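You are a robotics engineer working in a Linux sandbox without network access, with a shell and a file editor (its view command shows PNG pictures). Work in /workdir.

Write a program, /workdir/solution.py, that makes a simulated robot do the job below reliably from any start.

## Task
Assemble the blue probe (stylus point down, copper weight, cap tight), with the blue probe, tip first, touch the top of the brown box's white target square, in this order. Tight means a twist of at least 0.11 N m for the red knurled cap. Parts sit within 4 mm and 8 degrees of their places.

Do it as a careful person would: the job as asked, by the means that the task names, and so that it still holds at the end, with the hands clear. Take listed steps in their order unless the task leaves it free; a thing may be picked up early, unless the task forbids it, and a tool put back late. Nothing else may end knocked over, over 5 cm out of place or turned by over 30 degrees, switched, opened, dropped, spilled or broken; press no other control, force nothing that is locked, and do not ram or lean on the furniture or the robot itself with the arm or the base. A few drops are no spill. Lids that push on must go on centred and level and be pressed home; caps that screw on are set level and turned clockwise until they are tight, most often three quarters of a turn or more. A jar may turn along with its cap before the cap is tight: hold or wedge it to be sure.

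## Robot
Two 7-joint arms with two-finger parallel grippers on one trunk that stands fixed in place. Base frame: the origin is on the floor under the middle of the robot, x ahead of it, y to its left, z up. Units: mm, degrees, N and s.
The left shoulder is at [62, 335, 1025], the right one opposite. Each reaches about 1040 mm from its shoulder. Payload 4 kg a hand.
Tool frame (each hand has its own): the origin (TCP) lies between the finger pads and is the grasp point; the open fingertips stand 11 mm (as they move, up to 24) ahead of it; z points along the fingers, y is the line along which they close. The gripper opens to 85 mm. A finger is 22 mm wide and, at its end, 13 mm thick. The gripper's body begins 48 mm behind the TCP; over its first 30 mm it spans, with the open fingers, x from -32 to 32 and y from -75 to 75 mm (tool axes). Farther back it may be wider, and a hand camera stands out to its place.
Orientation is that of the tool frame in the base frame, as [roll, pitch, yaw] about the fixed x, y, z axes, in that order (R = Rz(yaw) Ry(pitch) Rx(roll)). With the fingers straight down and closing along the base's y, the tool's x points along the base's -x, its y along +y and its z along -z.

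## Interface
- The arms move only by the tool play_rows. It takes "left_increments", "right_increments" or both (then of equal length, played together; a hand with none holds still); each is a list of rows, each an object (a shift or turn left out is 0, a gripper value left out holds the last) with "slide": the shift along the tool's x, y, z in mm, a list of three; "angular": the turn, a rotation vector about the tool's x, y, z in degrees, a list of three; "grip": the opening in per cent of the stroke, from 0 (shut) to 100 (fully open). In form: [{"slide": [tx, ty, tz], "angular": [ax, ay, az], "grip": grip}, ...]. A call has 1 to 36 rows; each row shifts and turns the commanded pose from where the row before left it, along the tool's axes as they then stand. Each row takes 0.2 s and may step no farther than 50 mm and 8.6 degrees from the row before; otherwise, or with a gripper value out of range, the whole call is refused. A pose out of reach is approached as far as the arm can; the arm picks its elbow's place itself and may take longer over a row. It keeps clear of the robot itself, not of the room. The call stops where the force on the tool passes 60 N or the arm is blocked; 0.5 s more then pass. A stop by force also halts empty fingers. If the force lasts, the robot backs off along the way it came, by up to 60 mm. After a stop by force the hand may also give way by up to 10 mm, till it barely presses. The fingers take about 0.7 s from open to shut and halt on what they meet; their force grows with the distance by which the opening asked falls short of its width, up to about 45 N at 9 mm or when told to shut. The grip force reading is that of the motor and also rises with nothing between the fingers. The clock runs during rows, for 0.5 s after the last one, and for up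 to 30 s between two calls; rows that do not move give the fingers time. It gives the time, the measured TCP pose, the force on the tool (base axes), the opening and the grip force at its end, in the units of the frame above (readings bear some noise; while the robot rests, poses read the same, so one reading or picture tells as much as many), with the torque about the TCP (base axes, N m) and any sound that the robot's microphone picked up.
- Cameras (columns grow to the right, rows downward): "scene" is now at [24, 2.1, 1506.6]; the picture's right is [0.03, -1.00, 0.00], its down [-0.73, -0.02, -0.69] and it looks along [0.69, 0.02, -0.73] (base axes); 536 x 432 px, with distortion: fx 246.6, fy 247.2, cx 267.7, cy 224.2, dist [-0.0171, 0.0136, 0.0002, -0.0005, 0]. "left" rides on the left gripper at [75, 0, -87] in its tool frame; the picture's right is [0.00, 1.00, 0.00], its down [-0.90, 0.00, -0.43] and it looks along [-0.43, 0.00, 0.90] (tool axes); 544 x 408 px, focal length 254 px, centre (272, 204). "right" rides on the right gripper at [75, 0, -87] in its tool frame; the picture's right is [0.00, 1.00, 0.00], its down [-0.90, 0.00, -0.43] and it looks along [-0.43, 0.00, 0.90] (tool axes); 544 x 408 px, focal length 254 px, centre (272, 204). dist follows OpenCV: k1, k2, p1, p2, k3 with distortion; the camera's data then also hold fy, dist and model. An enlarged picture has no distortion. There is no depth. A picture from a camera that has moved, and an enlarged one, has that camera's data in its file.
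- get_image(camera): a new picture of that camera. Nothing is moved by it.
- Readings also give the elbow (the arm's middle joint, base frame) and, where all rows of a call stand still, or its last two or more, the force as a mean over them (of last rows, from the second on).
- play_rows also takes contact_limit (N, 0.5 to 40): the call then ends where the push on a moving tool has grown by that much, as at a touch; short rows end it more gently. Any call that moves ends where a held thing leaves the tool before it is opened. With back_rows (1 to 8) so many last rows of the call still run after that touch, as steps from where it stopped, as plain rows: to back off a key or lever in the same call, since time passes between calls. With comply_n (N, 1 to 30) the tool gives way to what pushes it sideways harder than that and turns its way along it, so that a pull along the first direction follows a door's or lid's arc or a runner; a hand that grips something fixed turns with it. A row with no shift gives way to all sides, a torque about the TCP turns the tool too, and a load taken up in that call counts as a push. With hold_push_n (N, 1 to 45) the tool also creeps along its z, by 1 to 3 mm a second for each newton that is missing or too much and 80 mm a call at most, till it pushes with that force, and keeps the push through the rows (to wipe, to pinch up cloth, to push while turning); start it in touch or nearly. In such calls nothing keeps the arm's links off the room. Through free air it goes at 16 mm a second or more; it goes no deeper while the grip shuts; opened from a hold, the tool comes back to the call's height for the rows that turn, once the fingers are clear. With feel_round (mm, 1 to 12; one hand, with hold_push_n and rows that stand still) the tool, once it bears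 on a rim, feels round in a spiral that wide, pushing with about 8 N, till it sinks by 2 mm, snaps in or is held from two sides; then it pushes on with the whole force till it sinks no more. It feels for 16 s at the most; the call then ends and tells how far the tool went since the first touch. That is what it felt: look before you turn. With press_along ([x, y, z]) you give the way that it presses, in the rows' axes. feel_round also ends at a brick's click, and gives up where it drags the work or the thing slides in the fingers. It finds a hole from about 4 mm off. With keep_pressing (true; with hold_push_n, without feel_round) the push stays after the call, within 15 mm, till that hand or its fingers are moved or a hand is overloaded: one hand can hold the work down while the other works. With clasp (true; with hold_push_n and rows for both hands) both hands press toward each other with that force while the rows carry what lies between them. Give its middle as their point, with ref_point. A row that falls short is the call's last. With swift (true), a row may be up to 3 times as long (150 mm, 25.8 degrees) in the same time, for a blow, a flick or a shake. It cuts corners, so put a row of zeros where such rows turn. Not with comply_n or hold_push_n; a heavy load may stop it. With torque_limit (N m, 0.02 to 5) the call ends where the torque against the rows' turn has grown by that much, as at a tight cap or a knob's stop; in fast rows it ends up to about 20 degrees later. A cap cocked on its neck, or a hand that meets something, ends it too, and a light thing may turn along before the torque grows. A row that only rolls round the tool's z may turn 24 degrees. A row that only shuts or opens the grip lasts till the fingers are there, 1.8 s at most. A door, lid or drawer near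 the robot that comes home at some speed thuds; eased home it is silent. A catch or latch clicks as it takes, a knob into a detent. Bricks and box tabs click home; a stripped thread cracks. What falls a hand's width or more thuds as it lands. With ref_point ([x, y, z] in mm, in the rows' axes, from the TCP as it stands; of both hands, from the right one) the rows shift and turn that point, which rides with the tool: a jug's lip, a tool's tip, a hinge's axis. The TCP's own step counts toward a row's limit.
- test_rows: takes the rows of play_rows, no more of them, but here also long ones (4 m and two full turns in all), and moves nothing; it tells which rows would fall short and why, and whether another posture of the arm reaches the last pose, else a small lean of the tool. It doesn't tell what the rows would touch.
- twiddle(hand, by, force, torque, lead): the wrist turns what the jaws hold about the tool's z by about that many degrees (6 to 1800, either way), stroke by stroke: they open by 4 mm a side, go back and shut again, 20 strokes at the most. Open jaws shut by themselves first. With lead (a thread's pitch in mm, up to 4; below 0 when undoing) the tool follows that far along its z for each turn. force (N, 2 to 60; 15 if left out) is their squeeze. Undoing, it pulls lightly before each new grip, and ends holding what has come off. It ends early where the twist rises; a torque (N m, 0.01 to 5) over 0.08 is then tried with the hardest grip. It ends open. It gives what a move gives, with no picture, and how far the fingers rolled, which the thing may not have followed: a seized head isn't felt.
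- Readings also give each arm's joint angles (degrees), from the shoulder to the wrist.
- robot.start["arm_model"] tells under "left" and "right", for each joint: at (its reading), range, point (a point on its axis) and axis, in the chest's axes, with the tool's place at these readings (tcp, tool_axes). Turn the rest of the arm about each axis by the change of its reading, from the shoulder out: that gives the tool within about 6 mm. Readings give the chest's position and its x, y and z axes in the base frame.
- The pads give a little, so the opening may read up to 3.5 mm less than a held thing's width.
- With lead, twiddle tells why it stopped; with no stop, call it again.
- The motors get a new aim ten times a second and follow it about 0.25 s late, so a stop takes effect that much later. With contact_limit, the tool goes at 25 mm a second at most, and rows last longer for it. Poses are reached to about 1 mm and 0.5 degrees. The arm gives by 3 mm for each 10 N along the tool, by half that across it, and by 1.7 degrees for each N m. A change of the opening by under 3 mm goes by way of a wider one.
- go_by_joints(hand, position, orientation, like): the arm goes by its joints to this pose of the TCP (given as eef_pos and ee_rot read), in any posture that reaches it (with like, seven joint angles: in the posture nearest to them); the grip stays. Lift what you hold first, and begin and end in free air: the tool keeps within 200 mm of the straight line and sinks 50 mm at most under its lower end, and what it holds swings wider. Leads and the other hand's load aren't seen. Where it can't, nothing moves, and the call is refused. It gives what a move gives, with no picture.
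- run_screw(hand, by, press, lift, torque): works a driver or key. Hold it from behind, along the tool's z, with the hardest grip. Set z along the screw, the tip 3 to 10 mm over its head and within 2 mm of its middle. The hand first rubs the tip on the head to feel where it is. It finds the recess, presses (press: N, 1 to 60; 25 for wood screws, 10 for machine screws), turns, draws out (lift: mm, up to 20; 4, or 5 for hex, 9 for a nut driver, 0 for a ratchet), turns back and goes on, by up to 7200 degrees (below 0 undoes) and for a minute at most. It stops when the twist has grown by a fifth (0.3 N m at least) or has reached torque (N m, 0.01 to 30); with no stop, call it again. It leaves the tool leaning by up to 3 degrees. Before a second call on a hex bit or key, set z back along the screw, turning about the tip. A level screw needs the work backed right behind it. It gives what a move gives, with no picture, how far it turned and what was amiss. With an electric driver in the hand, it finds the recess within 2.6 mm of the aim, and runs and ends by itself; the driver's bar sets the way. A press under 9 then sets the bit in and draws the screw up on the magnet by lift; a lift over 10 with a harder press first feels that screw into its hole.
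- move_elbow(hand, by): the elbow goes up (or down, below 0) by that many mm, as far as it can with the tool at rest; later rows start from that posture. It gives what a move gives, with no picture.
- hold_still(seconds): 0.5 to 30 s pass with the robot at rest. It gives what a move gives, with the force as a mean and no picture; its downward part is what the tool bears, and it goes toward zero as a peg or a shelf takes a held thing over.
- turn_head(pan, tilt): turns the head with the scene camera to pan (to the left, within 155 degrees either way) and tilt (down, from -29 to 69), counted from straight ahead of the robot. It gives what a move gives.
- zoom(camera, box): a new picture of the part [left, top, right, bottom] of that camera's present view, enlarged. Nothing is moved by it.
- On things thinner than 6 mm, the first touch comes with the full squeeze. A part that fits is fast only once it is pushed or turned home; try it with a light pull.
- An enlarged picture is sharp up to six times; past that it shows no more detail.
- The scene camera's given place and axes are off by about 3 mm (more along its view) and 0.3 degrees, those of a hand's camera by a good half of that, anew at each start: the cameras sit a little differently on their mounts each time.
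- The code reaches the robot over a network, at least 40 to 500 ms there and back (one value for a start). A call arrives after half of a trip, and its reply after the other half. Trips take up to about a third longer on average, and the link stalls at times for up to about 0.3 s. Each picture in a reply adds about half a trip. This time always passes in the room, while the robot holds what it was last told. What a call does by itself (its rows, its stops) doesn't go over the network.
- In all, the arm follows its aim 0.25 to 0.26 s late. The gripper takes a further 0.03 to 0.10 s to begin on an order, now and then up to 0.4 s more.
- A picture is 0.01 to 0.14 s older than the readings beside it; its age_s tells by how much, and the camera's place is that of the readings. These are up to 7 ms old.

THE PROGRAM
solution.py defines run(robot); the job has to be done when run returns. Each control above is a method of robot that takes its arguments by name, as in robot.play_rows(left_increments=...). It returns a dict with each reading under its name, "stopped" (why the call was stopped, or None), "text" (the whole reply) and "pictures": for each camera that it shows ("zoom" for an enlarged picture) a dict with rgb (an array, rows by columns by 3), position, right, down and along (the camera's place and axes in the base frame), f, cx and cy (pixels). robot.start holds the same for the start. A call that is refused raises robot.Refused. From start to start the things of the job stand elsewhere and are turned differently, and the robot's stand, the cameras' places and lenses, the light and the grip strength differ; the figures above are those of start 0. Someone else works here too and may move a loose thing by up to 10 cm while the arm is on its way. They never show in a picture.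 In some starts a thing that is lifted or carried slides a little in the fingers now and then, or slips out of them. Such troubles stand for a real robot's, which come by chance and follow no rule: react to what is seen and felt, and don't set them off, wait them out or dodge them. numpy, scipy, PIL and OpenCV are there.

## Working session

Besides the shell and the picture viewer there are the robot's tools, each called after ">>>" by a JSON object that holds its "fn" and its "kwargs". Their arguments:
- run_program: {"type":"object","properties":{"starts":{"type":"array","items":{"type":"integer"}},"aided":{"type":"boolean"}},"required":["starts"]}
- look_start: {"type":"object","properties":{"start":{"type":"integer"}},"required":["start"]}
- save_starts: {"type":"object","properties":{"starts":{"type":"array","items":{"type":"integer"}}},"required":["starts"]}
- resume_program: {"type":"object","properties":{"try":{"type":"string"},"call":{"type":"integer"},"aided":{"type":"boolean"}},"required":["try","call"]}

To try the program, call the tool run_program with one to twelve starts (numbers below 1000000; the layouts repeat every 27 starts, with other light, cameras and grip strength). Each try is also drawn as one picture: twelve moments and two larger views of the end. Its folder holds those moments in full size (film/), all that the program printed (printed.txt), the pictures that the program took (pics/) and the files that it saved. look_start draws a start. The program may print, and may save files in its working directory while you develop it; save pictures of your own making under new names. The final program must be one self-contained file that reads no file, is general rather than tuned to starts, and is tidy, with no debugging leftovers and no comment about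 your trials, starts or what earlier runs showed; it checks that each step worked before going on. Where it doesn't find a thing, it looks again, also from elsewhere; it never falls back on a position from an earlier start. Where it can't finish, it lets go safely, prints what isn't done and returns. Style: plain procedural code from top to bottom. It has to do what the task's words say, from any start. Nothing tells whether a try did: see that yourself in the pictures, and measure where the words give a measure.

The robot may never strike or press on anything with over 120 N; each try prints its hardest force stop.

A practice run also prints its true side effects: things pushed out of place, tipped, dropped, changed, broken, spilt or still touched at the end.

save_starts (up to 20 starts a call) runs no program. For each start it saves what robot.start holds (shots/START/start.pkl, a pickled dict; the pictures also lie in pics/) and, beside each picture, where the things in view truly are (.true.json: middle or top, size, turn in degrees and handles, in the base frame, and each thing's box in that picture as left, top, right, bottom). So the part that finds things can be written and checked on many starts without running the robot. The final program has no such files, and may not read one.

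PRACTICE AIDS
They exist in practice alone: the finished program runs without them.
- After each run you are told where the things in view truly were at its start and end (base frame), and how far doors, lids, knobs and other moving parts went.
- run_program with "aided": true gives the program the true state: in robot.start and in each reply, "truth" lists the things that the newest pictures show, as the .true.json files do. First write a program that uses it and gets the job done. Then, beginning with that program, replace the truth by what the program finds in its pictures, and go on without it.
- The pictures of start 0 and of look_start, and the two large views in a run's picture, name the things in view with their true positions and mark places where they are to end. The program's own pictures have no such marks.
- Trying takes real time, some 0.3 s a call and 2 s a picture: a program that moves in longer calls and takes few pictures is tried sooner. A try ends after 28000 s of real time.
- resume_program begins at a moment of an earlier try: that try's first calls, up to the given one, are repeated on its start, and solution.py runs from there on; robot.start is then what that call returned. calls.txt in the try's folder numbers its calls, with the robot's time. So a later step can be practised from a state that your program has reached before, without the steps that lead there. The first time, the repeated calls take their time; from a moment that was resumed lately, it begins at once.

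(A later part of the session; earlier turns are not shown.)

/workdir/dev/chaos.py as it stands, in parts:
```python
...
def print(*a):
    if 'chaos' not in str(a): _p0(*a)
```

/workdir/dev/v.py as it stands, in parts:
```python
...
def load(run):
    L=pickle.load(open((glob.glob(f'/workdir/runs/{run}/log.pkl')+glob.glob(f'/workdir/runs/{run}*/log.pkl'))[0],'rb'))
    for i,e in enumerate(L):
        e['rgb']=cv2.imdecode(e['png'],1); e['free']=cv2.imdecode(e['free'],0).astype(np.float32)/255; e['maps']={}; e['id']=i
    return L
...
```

>>> {"fn": "run_program", "kwargs": {"starts": [103,104,108,109,110,111,112,113,114,115,116,117], "aided": false}}

```text
start 103: the program ran to its end; ended at 742 s after 326 calls; force stops 0; side effects: none; picture: runs/028_start103/film.png
truly, at the start (base frame, mm): steel stylus middle [496.0, -37.0, 839.0], turned -140.0 degrees; copper weight middle [369.0, -101.0, 807.0], turned -73.0 degrees; red knurled cap middle [574.0, -7.0, 809.0], turned 147.0 degrees; blue probe middle [566.0, 57.0, 879.0], turned -135.0 degrees; white target square middle [742.0, 156.0, 862.0], turned 83.0 degrees; grey stylus rack middle [475.0, -55.0, 818.0], turned -140.0 degrees; red test square middle [499.0, -293.0, 809.0], turned -37.0 degrees; green target square middle [725.0, 243.0, 862.0], turned -105.0 degrees; grey sample tray middle [548.0, -301.0, 810.0], turned -45.0 degrees; green test triangle middle [611.0, -135.0, 807.0], turned -25.0 degrees
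truly, at the end (base frame, mm): steel stylus middle [566.0, 56.0, 845.0], turned -98.0 degrees; copper weight middle [566.0, 56.0, 894.0], turned -27.0 degrees; red knurled cap middle [566.0, 56.0, 916.0], turned 151.0 degrees; blue probe middle [566.0, 56.0, 879.0], turned -135.0 degrees; white target square middle [742.0, 156.0, 862.0], turned 83.0 degrees
truly, parts that move: blue camera button slides from 0 (shut) to 4 (open) mm: -0 at the start, -0 to -0 on the way, -0 at the end; green start button slides from 0 (shut) to 4 (open) mm: -0 at the start, -0 to -0 on the way, -0 at the end; white reset button slides from 0 (shut) to 4 (open) mm: -0 at the start, -0 to -0 on the way, -0 at the end
Setback: the weight is no longer where it was
Done: the probe is assembled, has touched the white square and stands in its holder.

start 104: the program ran to its end; ended at 691 s after 307 calls; force stops 0; side effects: none; picture: runs/028_start104/film.png
truly, at the start (base frame, mm): steel stylus middle [604.0, -44.0, 839.0], turned -119.0 degrees; copper weight middle [546.0, -193.0, 807.0], turned 157.0 degrees; red knurled cap middle [493.0, -97.0, 809.0], turned -70.0 degrees; blue probe middle [560.0, 40.0, 879.0], turned -90.0 degrees; white target square middle [520.0, 121.0, 862.0], turned 64.0 degrees; green target square middle [475.0, 200.0, 862.0], turned -76.0 degrees; blue target square middle [535.0, 184.0, 862.0], turned -68.0 degrees; brown test box middle [512.0, 170.0, 830.0], turned -67.0 degrees; grey stylus rack middle [591.0, -68.0, 818.0], turned -119.0 degrees
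truly, at the end (base frame, mm): copper weight middle [561.0, 40.0, 894.0], turned 167.0 degrees; red knurled cap middle [561.0, 40.0, 916.0], turned -43.0 degrees; blue probe middle [561.0, 40.0, 879.0], turned -103.0 degrees; white target square middle [520.0, 121.0, 862.0], turned 64.0 degrees
truly, parts that move: blue camera button slides from 0 (shut) to 4 (open) mm: -0 at the start, -0 to -0 on the way, -0 at the end
Done: the probe is assembled, has touched the white square and stands in its holder.

start 108: the program ran to its end; ended at 764 s after 319 calls; force stops 0; side effects: none; picture: runs/028_start108/film.png
truly, at the start (base frame, mm): steel stylus middle [663.0, -31.0, 839.0], turned -55.0 degrees; copper weight middle [693.0, -74.0, 844.0], turned -55.0 degrees; red knurled cap middle [658.0, 111.0, 809.0], turned -15.0 degrees; blue probe middle [610.0, 40.0, 879.0], turned -90.0 degrees; white target square middle [710.0, 216.0, 862.0], turned -132.0 degrees; green target square middle [630.0, 272.0, 862.0], turned -80.0 degrees; blue target square middle [688.0, 252.0, 862.0], turned -72.0 degrees; brown test box middle [664.0, 239.0, 830.0], turned -71.0 degrees; grey stylus rack middle [678.0, -53.0, 818.0], turned -55.0 degrees
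truly, at the end (base frame, mm): red knurled cap middle [611.0, 40.0, 916.0], turned 36.0 degrees; blue probe middle [611.0, 40.0, 879.0], turned -89.0 degrees; white target square middle [710.0, 216.0, 862.0], turned -132.0 degrees
truly, parts that move: blue camera button slides from 0 (shut) to 4 (open) mm: -0 at the start, -0 to -0 on the way, -0 at the end; red power switch turns from 0 (shut) to 90 (open) degrees: 90 at the start, 90 to 90 on the way, 90 at the end; white reset button slides from 0 (shut) to 4 (open) mm: -0 at the start, -0 to -0 on the way, -0 at the end
Done: the probe is assembled, has touched the white square and stands in its holder.

start 109: the program ran to its end; ended at 772 s after 312 calls; force stops 0; side effects: none; picture: runs/028_start109/film.png
truly, at the start (base frame, mm): steel stylus middle [547.0, 30.0, 839.0], turned -119.0 degrees; copper weight middle [521.0, -16.0, 844.0], turned -119.0 degrees; red knurled cap middle [758.0, 77.0, 809.0], turned 33.0 degrees; blue probe middle [636.0, 57.0, 879.0], turned -135.0 degrees; white target square middle [727.0, 188.0, 866.0], turned -140.0 degrees; grey stylus rack middle [534.0, 7.0, 818.0], turned -119.0 degrees; green target square middle [727.0, 214.0, 862.0], turned -144.0 degrees; red test square middle [569.0, -293.0, 809.0], turned -37.0 degrees; blue target square middle [735.0, 153.0, 862.0], turned -136.0 degrees; brown test box middle [713.0, 169.0, 830.0], turned -135.0 degrees; green test triangle middle [682.0, -134.0, 807.0], turned -25.0 degrees; grey sample tray middle [619.0, -300.0, 810.0], turned -45.0 degrees; blue test disc middle [668.0, -307.0, 810.0], turned -45.0 degrees; brass test cylinder middle [764.0, -155.0, 820.0],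 turned -45.0 degrees; aluminium gauge cube middle [743.0, -233.0, 815.0], turned -57.0 degrees
truly, at the end (base frame, mm): steel stylus middle [636.0, 57.0, 845.0], turned -99.0 degrees; copper weight middle [636.0, 56.0, 894.0], turned -94.0 degrees; red knurled cap middle [636.0, 57.0, 916.0], turned 45.0 degrees; blue probe middle [636.0, 57.0, 879.0], turned -145.0 degrees; white target square middle [727.0, 188.0, 866.0], turned -140.0 degrees
truly, parts that move: blue camera button slides from 0 (shut) to 4 (open) mm: -0 at the start, -0 to -0 on the way, -0 at the end; black stop button slides from 0 (shut) to 4 (open) mm: -0 at the start, -0 to -0 on the way, -0 at the end
Done: the probe is assembled, has touched the white square and stands in its holder.

start 110: the program ran to its end; ended at 663 s after 306 calls; force stops 0; side effects: none; picture: runs/028_start110/film.png
truly, at the start (base frame, mm): steel stylus middle [342.0, 331.0, 839.0], turned -73.0 degrees; copper weight middle [358.0, 280.0, 844.0], turned -73.0 degrees; red knurled cap middle [501.0, 246.0, 809.0], turned 49.0 degrees; blue probe middle [368.0, 424.0, 879.0], turned -45.0 degrees; white target square middle [366.0, 555.0, 862.0], turned 98.0 degrees; grey stylus rack middle [350.0, 305.0, 818.0], turned -73.0 degrees; blue target square middle [327.0, 603.0, 862.0], turned -33.0 degrees; green target square middle [269.0, 582.0, 862.0], turned -40.0 degrees; brown test box middle [316.0, 578.0, 830.0], turned -32.0 degrees; green test triangle middle [559.0, 470.0, 807.0], turned 65.0 degrees
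truly, at the end (base frame, mm): steel stylus middle [368.0, 424.0, 845.0], turned 108.0 degrees; copper weight middle [368.0, 424.0, 894.0], turned -84.0 degrees; red knurled cap middle [368.0, 424.0, 916.0], turned 65.0 degrees; blue probe middle [368.0, 424.0, 879.0], turned -63.0 degrees; white target square middle [366.0, 555.0, 862.0], turned 98.0 degrees; green target square middle [269.0, 582.0, 862.0], turned -40.0 degrees; blue target square middle [327.0, 603.0, 862.0], turned -33.0 degrees; brown test box middle [316.0, 578.0, 830.0], turned -32.0 degrees; grey stylus rack middle [350.0, 305.0, 818.0], turned -73.0 degrees
truly, parts that move: blue camera button slides from 0 (shut) to 4 (open) mm: -0 at the start, -0 to -0 on the way, -0 at the end; green start button slides from 0 (shut) to 4 (open) mm: -0 at the start, -0 to -0 on the way, -0 at the end; black stop button slides from 0 (shut) to 4 (open) mm: -0 at the start, -0 to -0 on the way, -0 at the end
Done: the probe is assembled, has touched the white square and stands in its holder.

start 111: the program ran to its end; ended at 774 s after 315 calls; force stops 0; side effects: none; picture: runs/028_start111/film.png
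truly, at the start (base frame, mm): steel stylus middle [579.0, -42.0, 839.0], turned -140.0 degrees; copper weight middle [538.0, -76.0, 844.0], turned -140.0 degrees; red knurled cap middle [658.0, -38.0, 809.0], turned 131.0 degrees; blue probe middle [636.0, 57.0, 879.0], turned -135.0 degrees; white target square middle [730.0, 210.0, 862.0], turned -49.0 degrees; grey stylus rack middle [558.0, -59.0, 818.0], turned -140.0 degrees; red test square middle [569.0, -293.0, 809.0], turned -37.0 degrees; grey sample tray middle [619.0, -300.0, 810.0], turned -45.0 degrees; green test triangle middle [682.0, -134.0, 807.0], turned -25.0 degrees; blue test disc middle [668.0, -307.0, 810.0], turned -45.0 degrees; aluminium gauge cube middle [743.0, -233.0, 815.0], turned -57.0 degrees; brass test cylinder middle [764.0, -155.0, 820.0], turned -45.0 degrees
truly, at the end (base frame, mm): copper weight middle [637.0, 56.0, 894.0], turned -98.0 degrees; red knurled cap middle [637.0, 57.0, 916.0], turned 152.0 degrees; blue probe middle [637.0, 57.0, 879.0], turned -135.0 degrees; white target square middle [730.0, 210.0, 862.0], turned -49.0 degrees
truly, parts that move: blue camera button slides from 0 (shut) to 4 (open) mm: -0 at the start, -0 to -0 on the way, -0 at the end; green start button slides from 0 (shut) to 4 (open) mm: -0 at the start, -0 to -0 on the way, -0 at the end; black stop button slides from 0 (shut) to 4 (open) mm: -0 at the start, -0 to -0 on the way, -0 at the end; white reset button slides from 0 (shut) to 4 (open) mm: -0 at the start, -0 to -0 on the way, -0 at the end
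Done: the probe is assembled, has touched the white square and stands in its holder.

start 112: the program ran to its end; ended at 742 s after 334 calls; force stops 0; side effects: none; picture: runs/028_start112/film.png
truly, at the start (base frame, mm): steel stylus middle [490.0, 48.0, 839.0], turned -146.0 degrees; copper weight middle [446.0, 19.0, 844.0], turned -146.0 degrees; red knurled cap middle [553.0, -80.0, 809.0], turned 86.0 degrees; blue probe middle [566.0, 57.0, 879.0], turned -135.0 degrees; white target square middle [699.0, 247.0, 862.0], turned 138.0 degrees; grey stylus rack middle [467.0, 33.0, 818.0], turned -146.0 degrees; red test square middle [499.0, -293.0, 809.0], turned -37.0 degrees; green test triangle middle [611.0, -135.0, 807.0], turned -25.0 degrees
truly, at the end (base frame, mm): steel stylus middle [566.0, 57.0, 845.0], turned -93.0 degrees; copper weight middle [565.0, 57.0, 894.0], turned -102.0 degrees; red knurled cap middle [565.0, 57.0, 916.0], turned 116.0 degrees; blue probe middle [565.0, 57.0, 879.0], turned -135.0 degrees; white target square middle [699.0, 247.0, 862.0], turned 138.0 degrees
truly, parts that move: blue camera button slides from 0 (shut) to 4 (open) mm: -0 at the start, -0 to -0 on the way, -0 at the end; green start button slides from 0 (shut) to 4 (open) mm: -0 at the start, -0 to -0 on the way, -0 at the end; black stop button slides from 0 (shut) to 4 (open) mm: -0 at the start, -0 to -0 on the way, -0 at the end
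Setback: the cap is no longer where it was
Done: the probe is assembled, has touched the white square and stands in its holder.

start 113: the program ran to its end; ended at 665 s after 311 calls; force stops 0; side effects: none; picture: runs/028_start113/film.png
truly, at the start (base frame, mm): steel stylus middle [537.0, -32.0, 839.0], turned -125.0 degrees; copper weight middle [507.0, -76.0, 844.0], turned -125.0 degrees; red knurled cap middle [637.0, -76.0, 809.0], turned 45.0 degrees; blue probe middle [560.0, 40.0, 879.0], turned -90.0 degrees; white target square middle [629.0, 237.0, 865.0], turned -67.0 degrees; green target square middle [615.0, 260.0, 862.0], turned -89.0 degrees; grey stylus rack middle [521.0, -55.0, 818.0], turned -125.0 degrees; blue target square middle [670.0, 230.0, 862.0], turned -82.0 degrees; brown test box middle [644.0, 222.0, 830.0], turned -81.0 degrees
truly, at the end (base frame, mm): steel stylus middle [560.0, 39.0, 845.0], turned -116.0 degrees; copper weight middle [560.0, 39.0, 894.0], turned -132.0 degrees; red knurled cap middle [560.0, 40.0, 916.0], turned 84.0 degrees; blue probe middle [560.0, 40.0, 879.0], turned -103.0 degrees; white target square middle [629.0, 237.0, 865.0], turned -67.0 degrees
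truly, parts that move: blue camera button slides from 0 (shut) to 4 (open) mm: -0 at the start, -0 to -0 on the way, -0 at the end; green start button slides from 0 (shut) to 4 (open) mm: -0 at the start, -0 to -0 on the way, -0 at the end
Done: the probe is assembled, has touched the white square and stands in its holder.

start 114: the program ran to its end; ended at 769 s after 300 calls; force stops 0; side effects: none; picture: runs/028_start114/film.png
truly, at the start (base frame, mm): steel stylus middle [629.0, -38.0, 839.0], turned -134.0 degrees; copper weight middle [592.0, -76.0, 844.0], turned -134.0 degrees; red knurled cap middle [444.0, -56.0, 809.0], turned -75.0 degrees; blue probe middle [566.0, -14.0, 879.0], turned -135.0 degrees; white target square middle [758.0, 160.0, 862.0], turned -96.0 degrees; green target square middle [716.0, 168.0, 862.0], turned -102.0 degrees; grey stylus rack middle [610.0, -57.0, 818.0], turned -134.0 degrees; green test triangle middle [611.0, -205.0, 807.0], turned -25.0 degrees; red test square middle [499.0, -364.0, 809.0], turned -37.0 degrees; brown test box middle [735.0, 125.0, 830.0], turned -94.0 degrees; blue target square middle [763.0, 127.0, 862.0], turned -94.0 degrees; grey sample tray middle [548.0, -371.0, 810.0], turned -45.0 degrees; brass test cylinder middle [693.0, -226.0, 820.0], turned -45.0 degrees; blue test disc middle [598.0, -378.0, 810.0], turned -45.0 degrees; aluminium gauge cube middle [672.0, -304.0, 815.0], turned -57.0 degrees
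truly, at the end (base frame, mm): copper weight middle [565.0, -13.0, 894.0], turned -161.0 degrees; red knurled cap middle [565.0, -14.0, 916.0], turned -84.0 degrees; blue probe middle [565.0, -14.0, 879.0], turned -135.0 degrees; white target square middle [758.0, 160.0, 862.0], turned -96.0 degrees
truly, parts that move: blue camera button slides from 0 (shut) to 4 (open) mm: -0 at the start, -0 to -0 on the way, -0 at the end; black stop button slides from 0 (shut) to 4 (open) mm: -0 at the start, -0 to -0 on the way, -0 at the end; red power switch turns from 0 (shut) to 90 (open) degrees: 90 at the start, 90 to 90 on the way, 90 at the end
Done: the probe is assembled, has touched the white square and stands in its holder.

start 115: the program ran to its end; ended at 729 s after 321 calls; force stops 0; side effects: none; picture: runs/028_start115/film.png
truly, at the start (base frame, mm): steel stylus middle [561.0, 59.0, 839.0], turned -106.0 degrees; copper weight middle [547.0, 8.0, 844.0], turned -106.0 degrees; red knurled cap middle [753.0, 197.0, 809.0], turned 26.0 degrees; blue probe middle [660.0, 140.0, 879.0], turned -90.0 degrees; white target square middle [601.0, 277.0, 862.0], turned -75.0 degrees; grey stylus rack middle [554.0, 33.0, 818.0], turned -106.0 degrees; green target square middle [594.0, 364.0, 862.0], turned -101.0 degrees; blue target square middle [642.0, 323.0, 862.0], turned -93.0 degrees; brown test box middle [615.0, 321.0, 830.0], turned -93.0 degrees
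truly, at the end (base frame, mm): steel stylus middle [660.0, 140.0, 845.0], turned -98.0 degrees; copper weight middle [660.0, 139.0, 894.0], turned -88.0 degrees; red knurled cap middle [660.0, 139.0, 916.0], turned 19.0 degrees; blue probe middle [660.0, 139.0, 879.0], turned -88.0 degrees; white target square middle [601.0, 277.0, 862.0], turned -75.0 degrees
truly, parts that move: blue camera button slides from 0 (shut) to 4 (open) mm: -0 at the start, -0 to -0 on the way, -0 at the end; green start button slides from 0 (shut) to 4 (open) mm: -0 at the start, -0 to -0 on the way, -0 at the end
Done: the probe is assembled, has touched the white square and stands in its holder.

start 116: the program ran to its end; ended at 819 s after 320 calls; force stops 0; side effects: none; picture: runs/028_start116/film.png
truly, at the start (base frame, mm): steel stylus middle [711.0, 26.0, 839.0], turned -145.0 degrees; copper weight middle [668.0, -4.0, 844.0], turned -145.0 degrees; red knurled cap middle [567.0, 70.0, 809.0], turned 146.0 degrees; blue probe middle [636.0, 57.0, 879.0], turned -135.0 degrees; white target square middle [796.0, 257.0, 862.0], turned -64.0 degrees; red test square middle [569.0, -293.0, 809.0], turned -37.0 degrees; grey sample tray middle [619.0, -300.0, 810.0], turned -45.0 degrees; green test triangle middle [682.0, -134.0, 807.0], turned -25.0 degrees; blue test disc middle [668.0, -307.0, 810.0], turned -45.0 degrees
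truly, at the end (base frame, mm): red knurled cap middle [636.0, 57.0, 916.0], turned 127.0 degrees; blue probe middle [636.0, 57.0, 879.0], turned -155.0 degrees; white target square middle [796.0, 257.0, 862.0], turned -64.0 degrees
truly, parts that move: blue camera button slides from 0 (shut) to 4 (open) mm: -0 at the start, -0 to -0 on the way, -0 at the end; green start button slides from 0 (shut) to 4 (open) mm: -0 at the start, -0 to -0 on the way, -0 at the end
Done: the probe is assembled, has touched the white square and stands in its holder.

start 117: the program ran to its end; ended at 665 s after 312 calls; force stops 0; side effects: none; picture: runs/028_start117/film.png
truly, at the start (base frame, mm): steel stylus middle [484.0, -73.0, 839.0], turned -146.0 degrees; copper weight middle [440.0, -103.0, 844.0], turned -146.0 degrees; red knurled cap middle [576.0, 86.0, 809.0], turned 132.0 degrees; blue probe middle [566.0, -14.0, 879.0], turned -135.0 degrees; white target square middle [717.0, 50.0, 862.0], turned 122.0 degrees; grey stylus rack middle [462.0, -88.0, 818.0], turned -146.0 degrees; red test square middle [499.0, -364.0, 809.0], turned -37.0 degrees; green test triangle middle [611.0, -205.0, 807.0], turned -25.0 degrees; grey sample tray middle [548.0, -371.0, 810.0], turned -45.0 degrees; blue test disc middle [598.0, -378.0, 810.0], turned -45.0 degrees; brass test cylinder middle [693.0, -226.0, 820.0], turned -45.0 degrees; aluminium gauge cube middle [672.0, -304.0, 815.0], turned -57.0 degrees
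truly, at the end (base frame, mm): steel stylus middle [566.0, -14.0, 845.0], turned 160.0 degrees; copper weight middle [566.0, -14.0, 894.0], turned 175.0 degrees; red knurled cap middle [566.0, -14.0, 916.0], turned 101.0 degrees; blue probe middle [566.0, -14.0, 879.0], turned -137.0 degrees; white target square middle [717.0, 50.0, 862.0], turned 122.0 degrees
truly, parts that move: blue camera button slides from 0 (shut) to 4 (open) mm: -0 at the start, -0 to -0 on the way, -0 at the end; green start button slides from 0 (shut) to 4 (open) mm: -0 at the start, -0 to -0 on the way, -0 at the end
Done: the probe is assembled, has touched the white square and stands in its holder.
```

```bash
cd /workdir; cp solution.py /tmp/solution_028.py; ls runs/028_start103 runs/028_start103/pics | head -30; ls runs/028_start103/pics | wc -l; grep -n "twiddle\|hold_push" runs/028_start104/calls.txt | cut -c1-400; tail -32 runs/028_start104/calls.txt | cut -c1-150 | head -8; cat runs/028_start103/pics/$(ls runs/028_start103/pics | grep json | tail -1); for d in runs/028*; do echo $d $(ls $d/pics 2>/dev/null | wc -l); done
```

```text
runs/028_start103:
calls.txt
film
film.png
pics
printed.txt
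solution.py

runs/028_start103/pics:
000_left.json
000_left.png
000_right.json
000_right.png
000_scene.json
000_scene.png
005_zoom.json
005_zoom.png
010_zoom.json
010_zoom.png
015_zoom.json
015_zoom.png
021_zoom.json
021_zoom.png
029_zoom.json
029_zoom.png
034_zoom.json
034_zoom.png
039_zoom.json
039_zoom.png
048_zoom.json
132
206:206 461.1 s twiddle
207:207 498.2 s twiddle
276 627.9 s zoom
277 629.5 s play_rows
278 629.6 s test_rows
279 631.0 s play_rows
280 632.5 s test_rows
281 637.3 s play_rows
282 638.4 s hold_still
283 638.5 s zoom
{"position": [586.8, -16.3, 1075.5], "right": [-0.9596, -0.2813, 0.0001], "down": [-0.2537, 0.8655, 0.4319], "along": [-0.1215, 0.4145, -0.9019], "f": 631.3, "cx": 274.5, "cy": 201.5, "age_s": 0.032}runs/028_start103 132
runs/028_start104 120
runs/028_start108 120
runs/028_start109 120
runs/028_start110 120
runs/028_start111 120
runs/028_start112 132
runs/028_start113 120
runs/028_start114 120
runs/028_start115 120
runs/028_start116 120
runs/028_start117 120
```

```bash
cd /workdir; cat > dev/verify.py <<'EOF'
import sys,glob,json,re,cv2,numpy as np
ims=[]
for d in sorted(glob.glob('/workdir/runs/'+sys.argv[1]))[int(sys.argv[2]):int(sys.argv[3])]:
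    C=[l.split() for l in open(d+'/calls.txt') if re.match(r'\d+ [\d.]+ s',l)]; K=[c[3] for c in C]; N=[int(c[0]) for c in C]
    Z=[(N[i],i,json.load(open(f'{d}/pics/{N[i]:03d}_zoom.json'))) for i in range(len(K)) if K[i]=='zoom']
    tw=[i for i in range(len(K)) if K[i]=='twiddle']
    touch=[z for z in Z if K[z[1]-4:z[1]]==['zoom','play_rows','play_rows','hold_still'] and z[1]>tw[-1]][-1]
    side=next(z for z in Z if z[1]>touch[1])
    mouth=[z for z in Z if z[2]['f']>1400 and z[2]['position'][2]<1300 and z[1]<tw[0] and abs(z[2]['along'][2])>0.97]
    row=[]
    for z in (mouth[1],mouth[-1],touch,side):
        im=cv2.resize(cv2.imread(f'{d}/pics/{z[0]:03d}_zoom.png'),(360,270),interpolation=cv2.INTER_AREA)
        cv2.putText(im,f"{d.split('start')[-1]} #{z[0]}",(3,14),0,0.5,(0,255,255),1,cv2.LINE_AA); row.append(im)
    ims.append(np.hstack(row)); print(d.split('/')[-1],'twiddles',len(tw),'mouth pics',len(mouth))
cv2.imwrite('/workdir/pics/a.png',np.vstack(ims))
EOF
python dev/verify.py '028_*' 0 6; cp pics/a.png pics/v1.png; python dev/verify.py '028_*' 6 12; cp pics/a.png pics/v2.png
```

```text
Traceback (most recent call last):
  File "/workdir/dev/verify.py", line 5, in <module>
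    Z=[(N[i],i,json.load(open(f'{d}/pics/{N[i]:03d}_zoom.json'))) for i in range(len(K)) if K[i]=='zoom']
                         ~~~~^^^^^^^^^^^^^^^^^^^^^^^^^^^^^^^^^^
FileNotFoundError: [Errno 2] No such file or directory: '/workdir/runs/028_start103/pics/003_zoom.json'
Traceback (most recent call last):
  File "/workdir/dev/verify.py", line 5, in <module>
    Z=[(N[i],i,json.load(open(f'{d}/pics/{N[i]:03d}_zoom.json'))) for i in range(len(K)) if K[i]=='zoom']
                         ~~~~^^^^^^^^^^^^^^^^^^^^^^^^^^^^^^^^^^
FileNotFoundError: [Errno 2] No such file or directory: '/workdir/runs/028_start112/pics/003_zoom.json'
```

View /workdir/pics/v1.png

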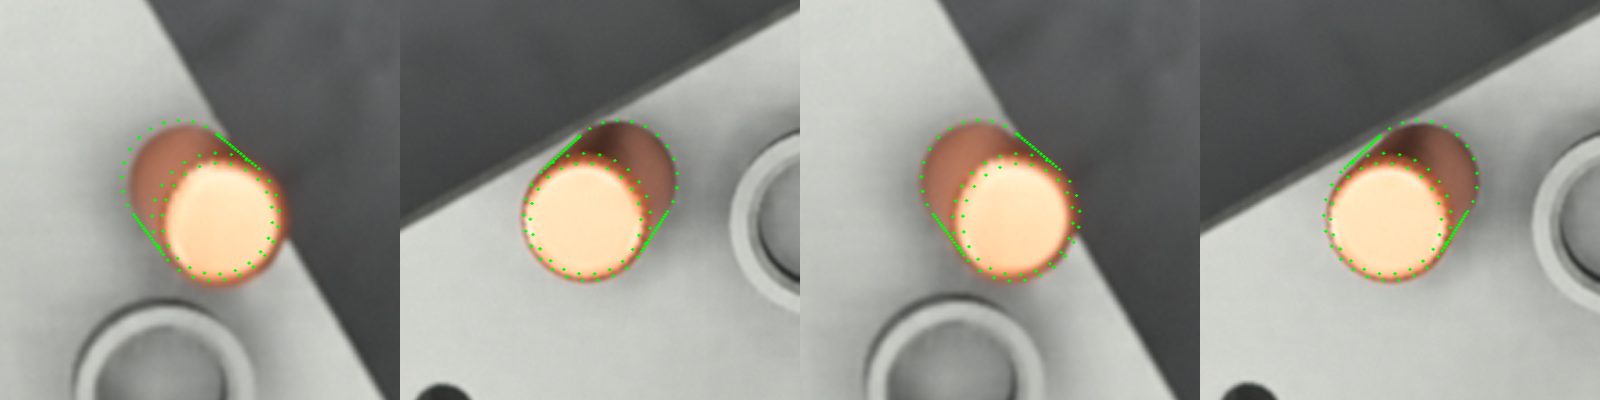

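View /workdir/pics/v2.png

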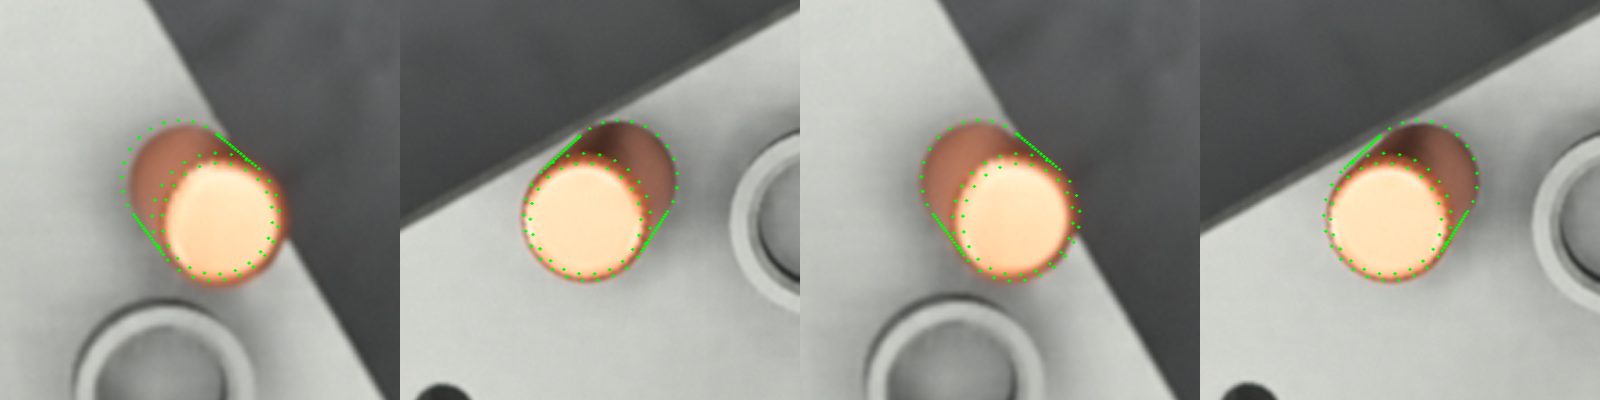

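```bash
cd /workdir; python - <<'EOF'
s=open('dev/verify.py').read()
s=s.replace("""    Z=[(N[i],i,json.load(open(f'{d}/pics/{N[i]:03d}_zoom.json'))) for i in range(len(K)) if K[i]=='zoom']
""","""    F=sorted(int(f.split('/')[-1].split('_')[0]) for f in glob.glob(d+'/pics/*_zoom.json')); I=[i for i in range(len(K)) if K[i]=='zoom']; assert len(F)==len(I),(len(F),len(I))
    Z=[(n,i,json.load(open(f'{d}/pics/{n:03d}_zoom.json'))) for n,i in zip(F,I)]
""")
open('dev/verify.py','w').write(s)
EOF
python dev/verify.py '028_*' 0 6 && cp pics/a.png pics/v1.png; python dev/verify.py '028_*' 6 12 && cp pics/a.png pics/v2.png
```

```text
028_start103 twiddles 2 mouth pics 5
028_start104 twiddles 2 mouth pics 4
028_start108 twiddles 2 mouth pics 4
028_start109 twiddles 2 mouth pics 4
028_start110 twiddles 2 mouth pics 4
028_start111 twiddles 2 mouth pics 4
028_start112 twiddles 2 mouth pics 4
028_start113 twiddles 2 mouth pics 4
028_start114 twiddles 2 mouth pics 4
028_start115 twiddles 2 mouth pics 4
028_start116 twiddles 2 mouth pics 4
028_start117 twiddles 2 mouth pics 4
```

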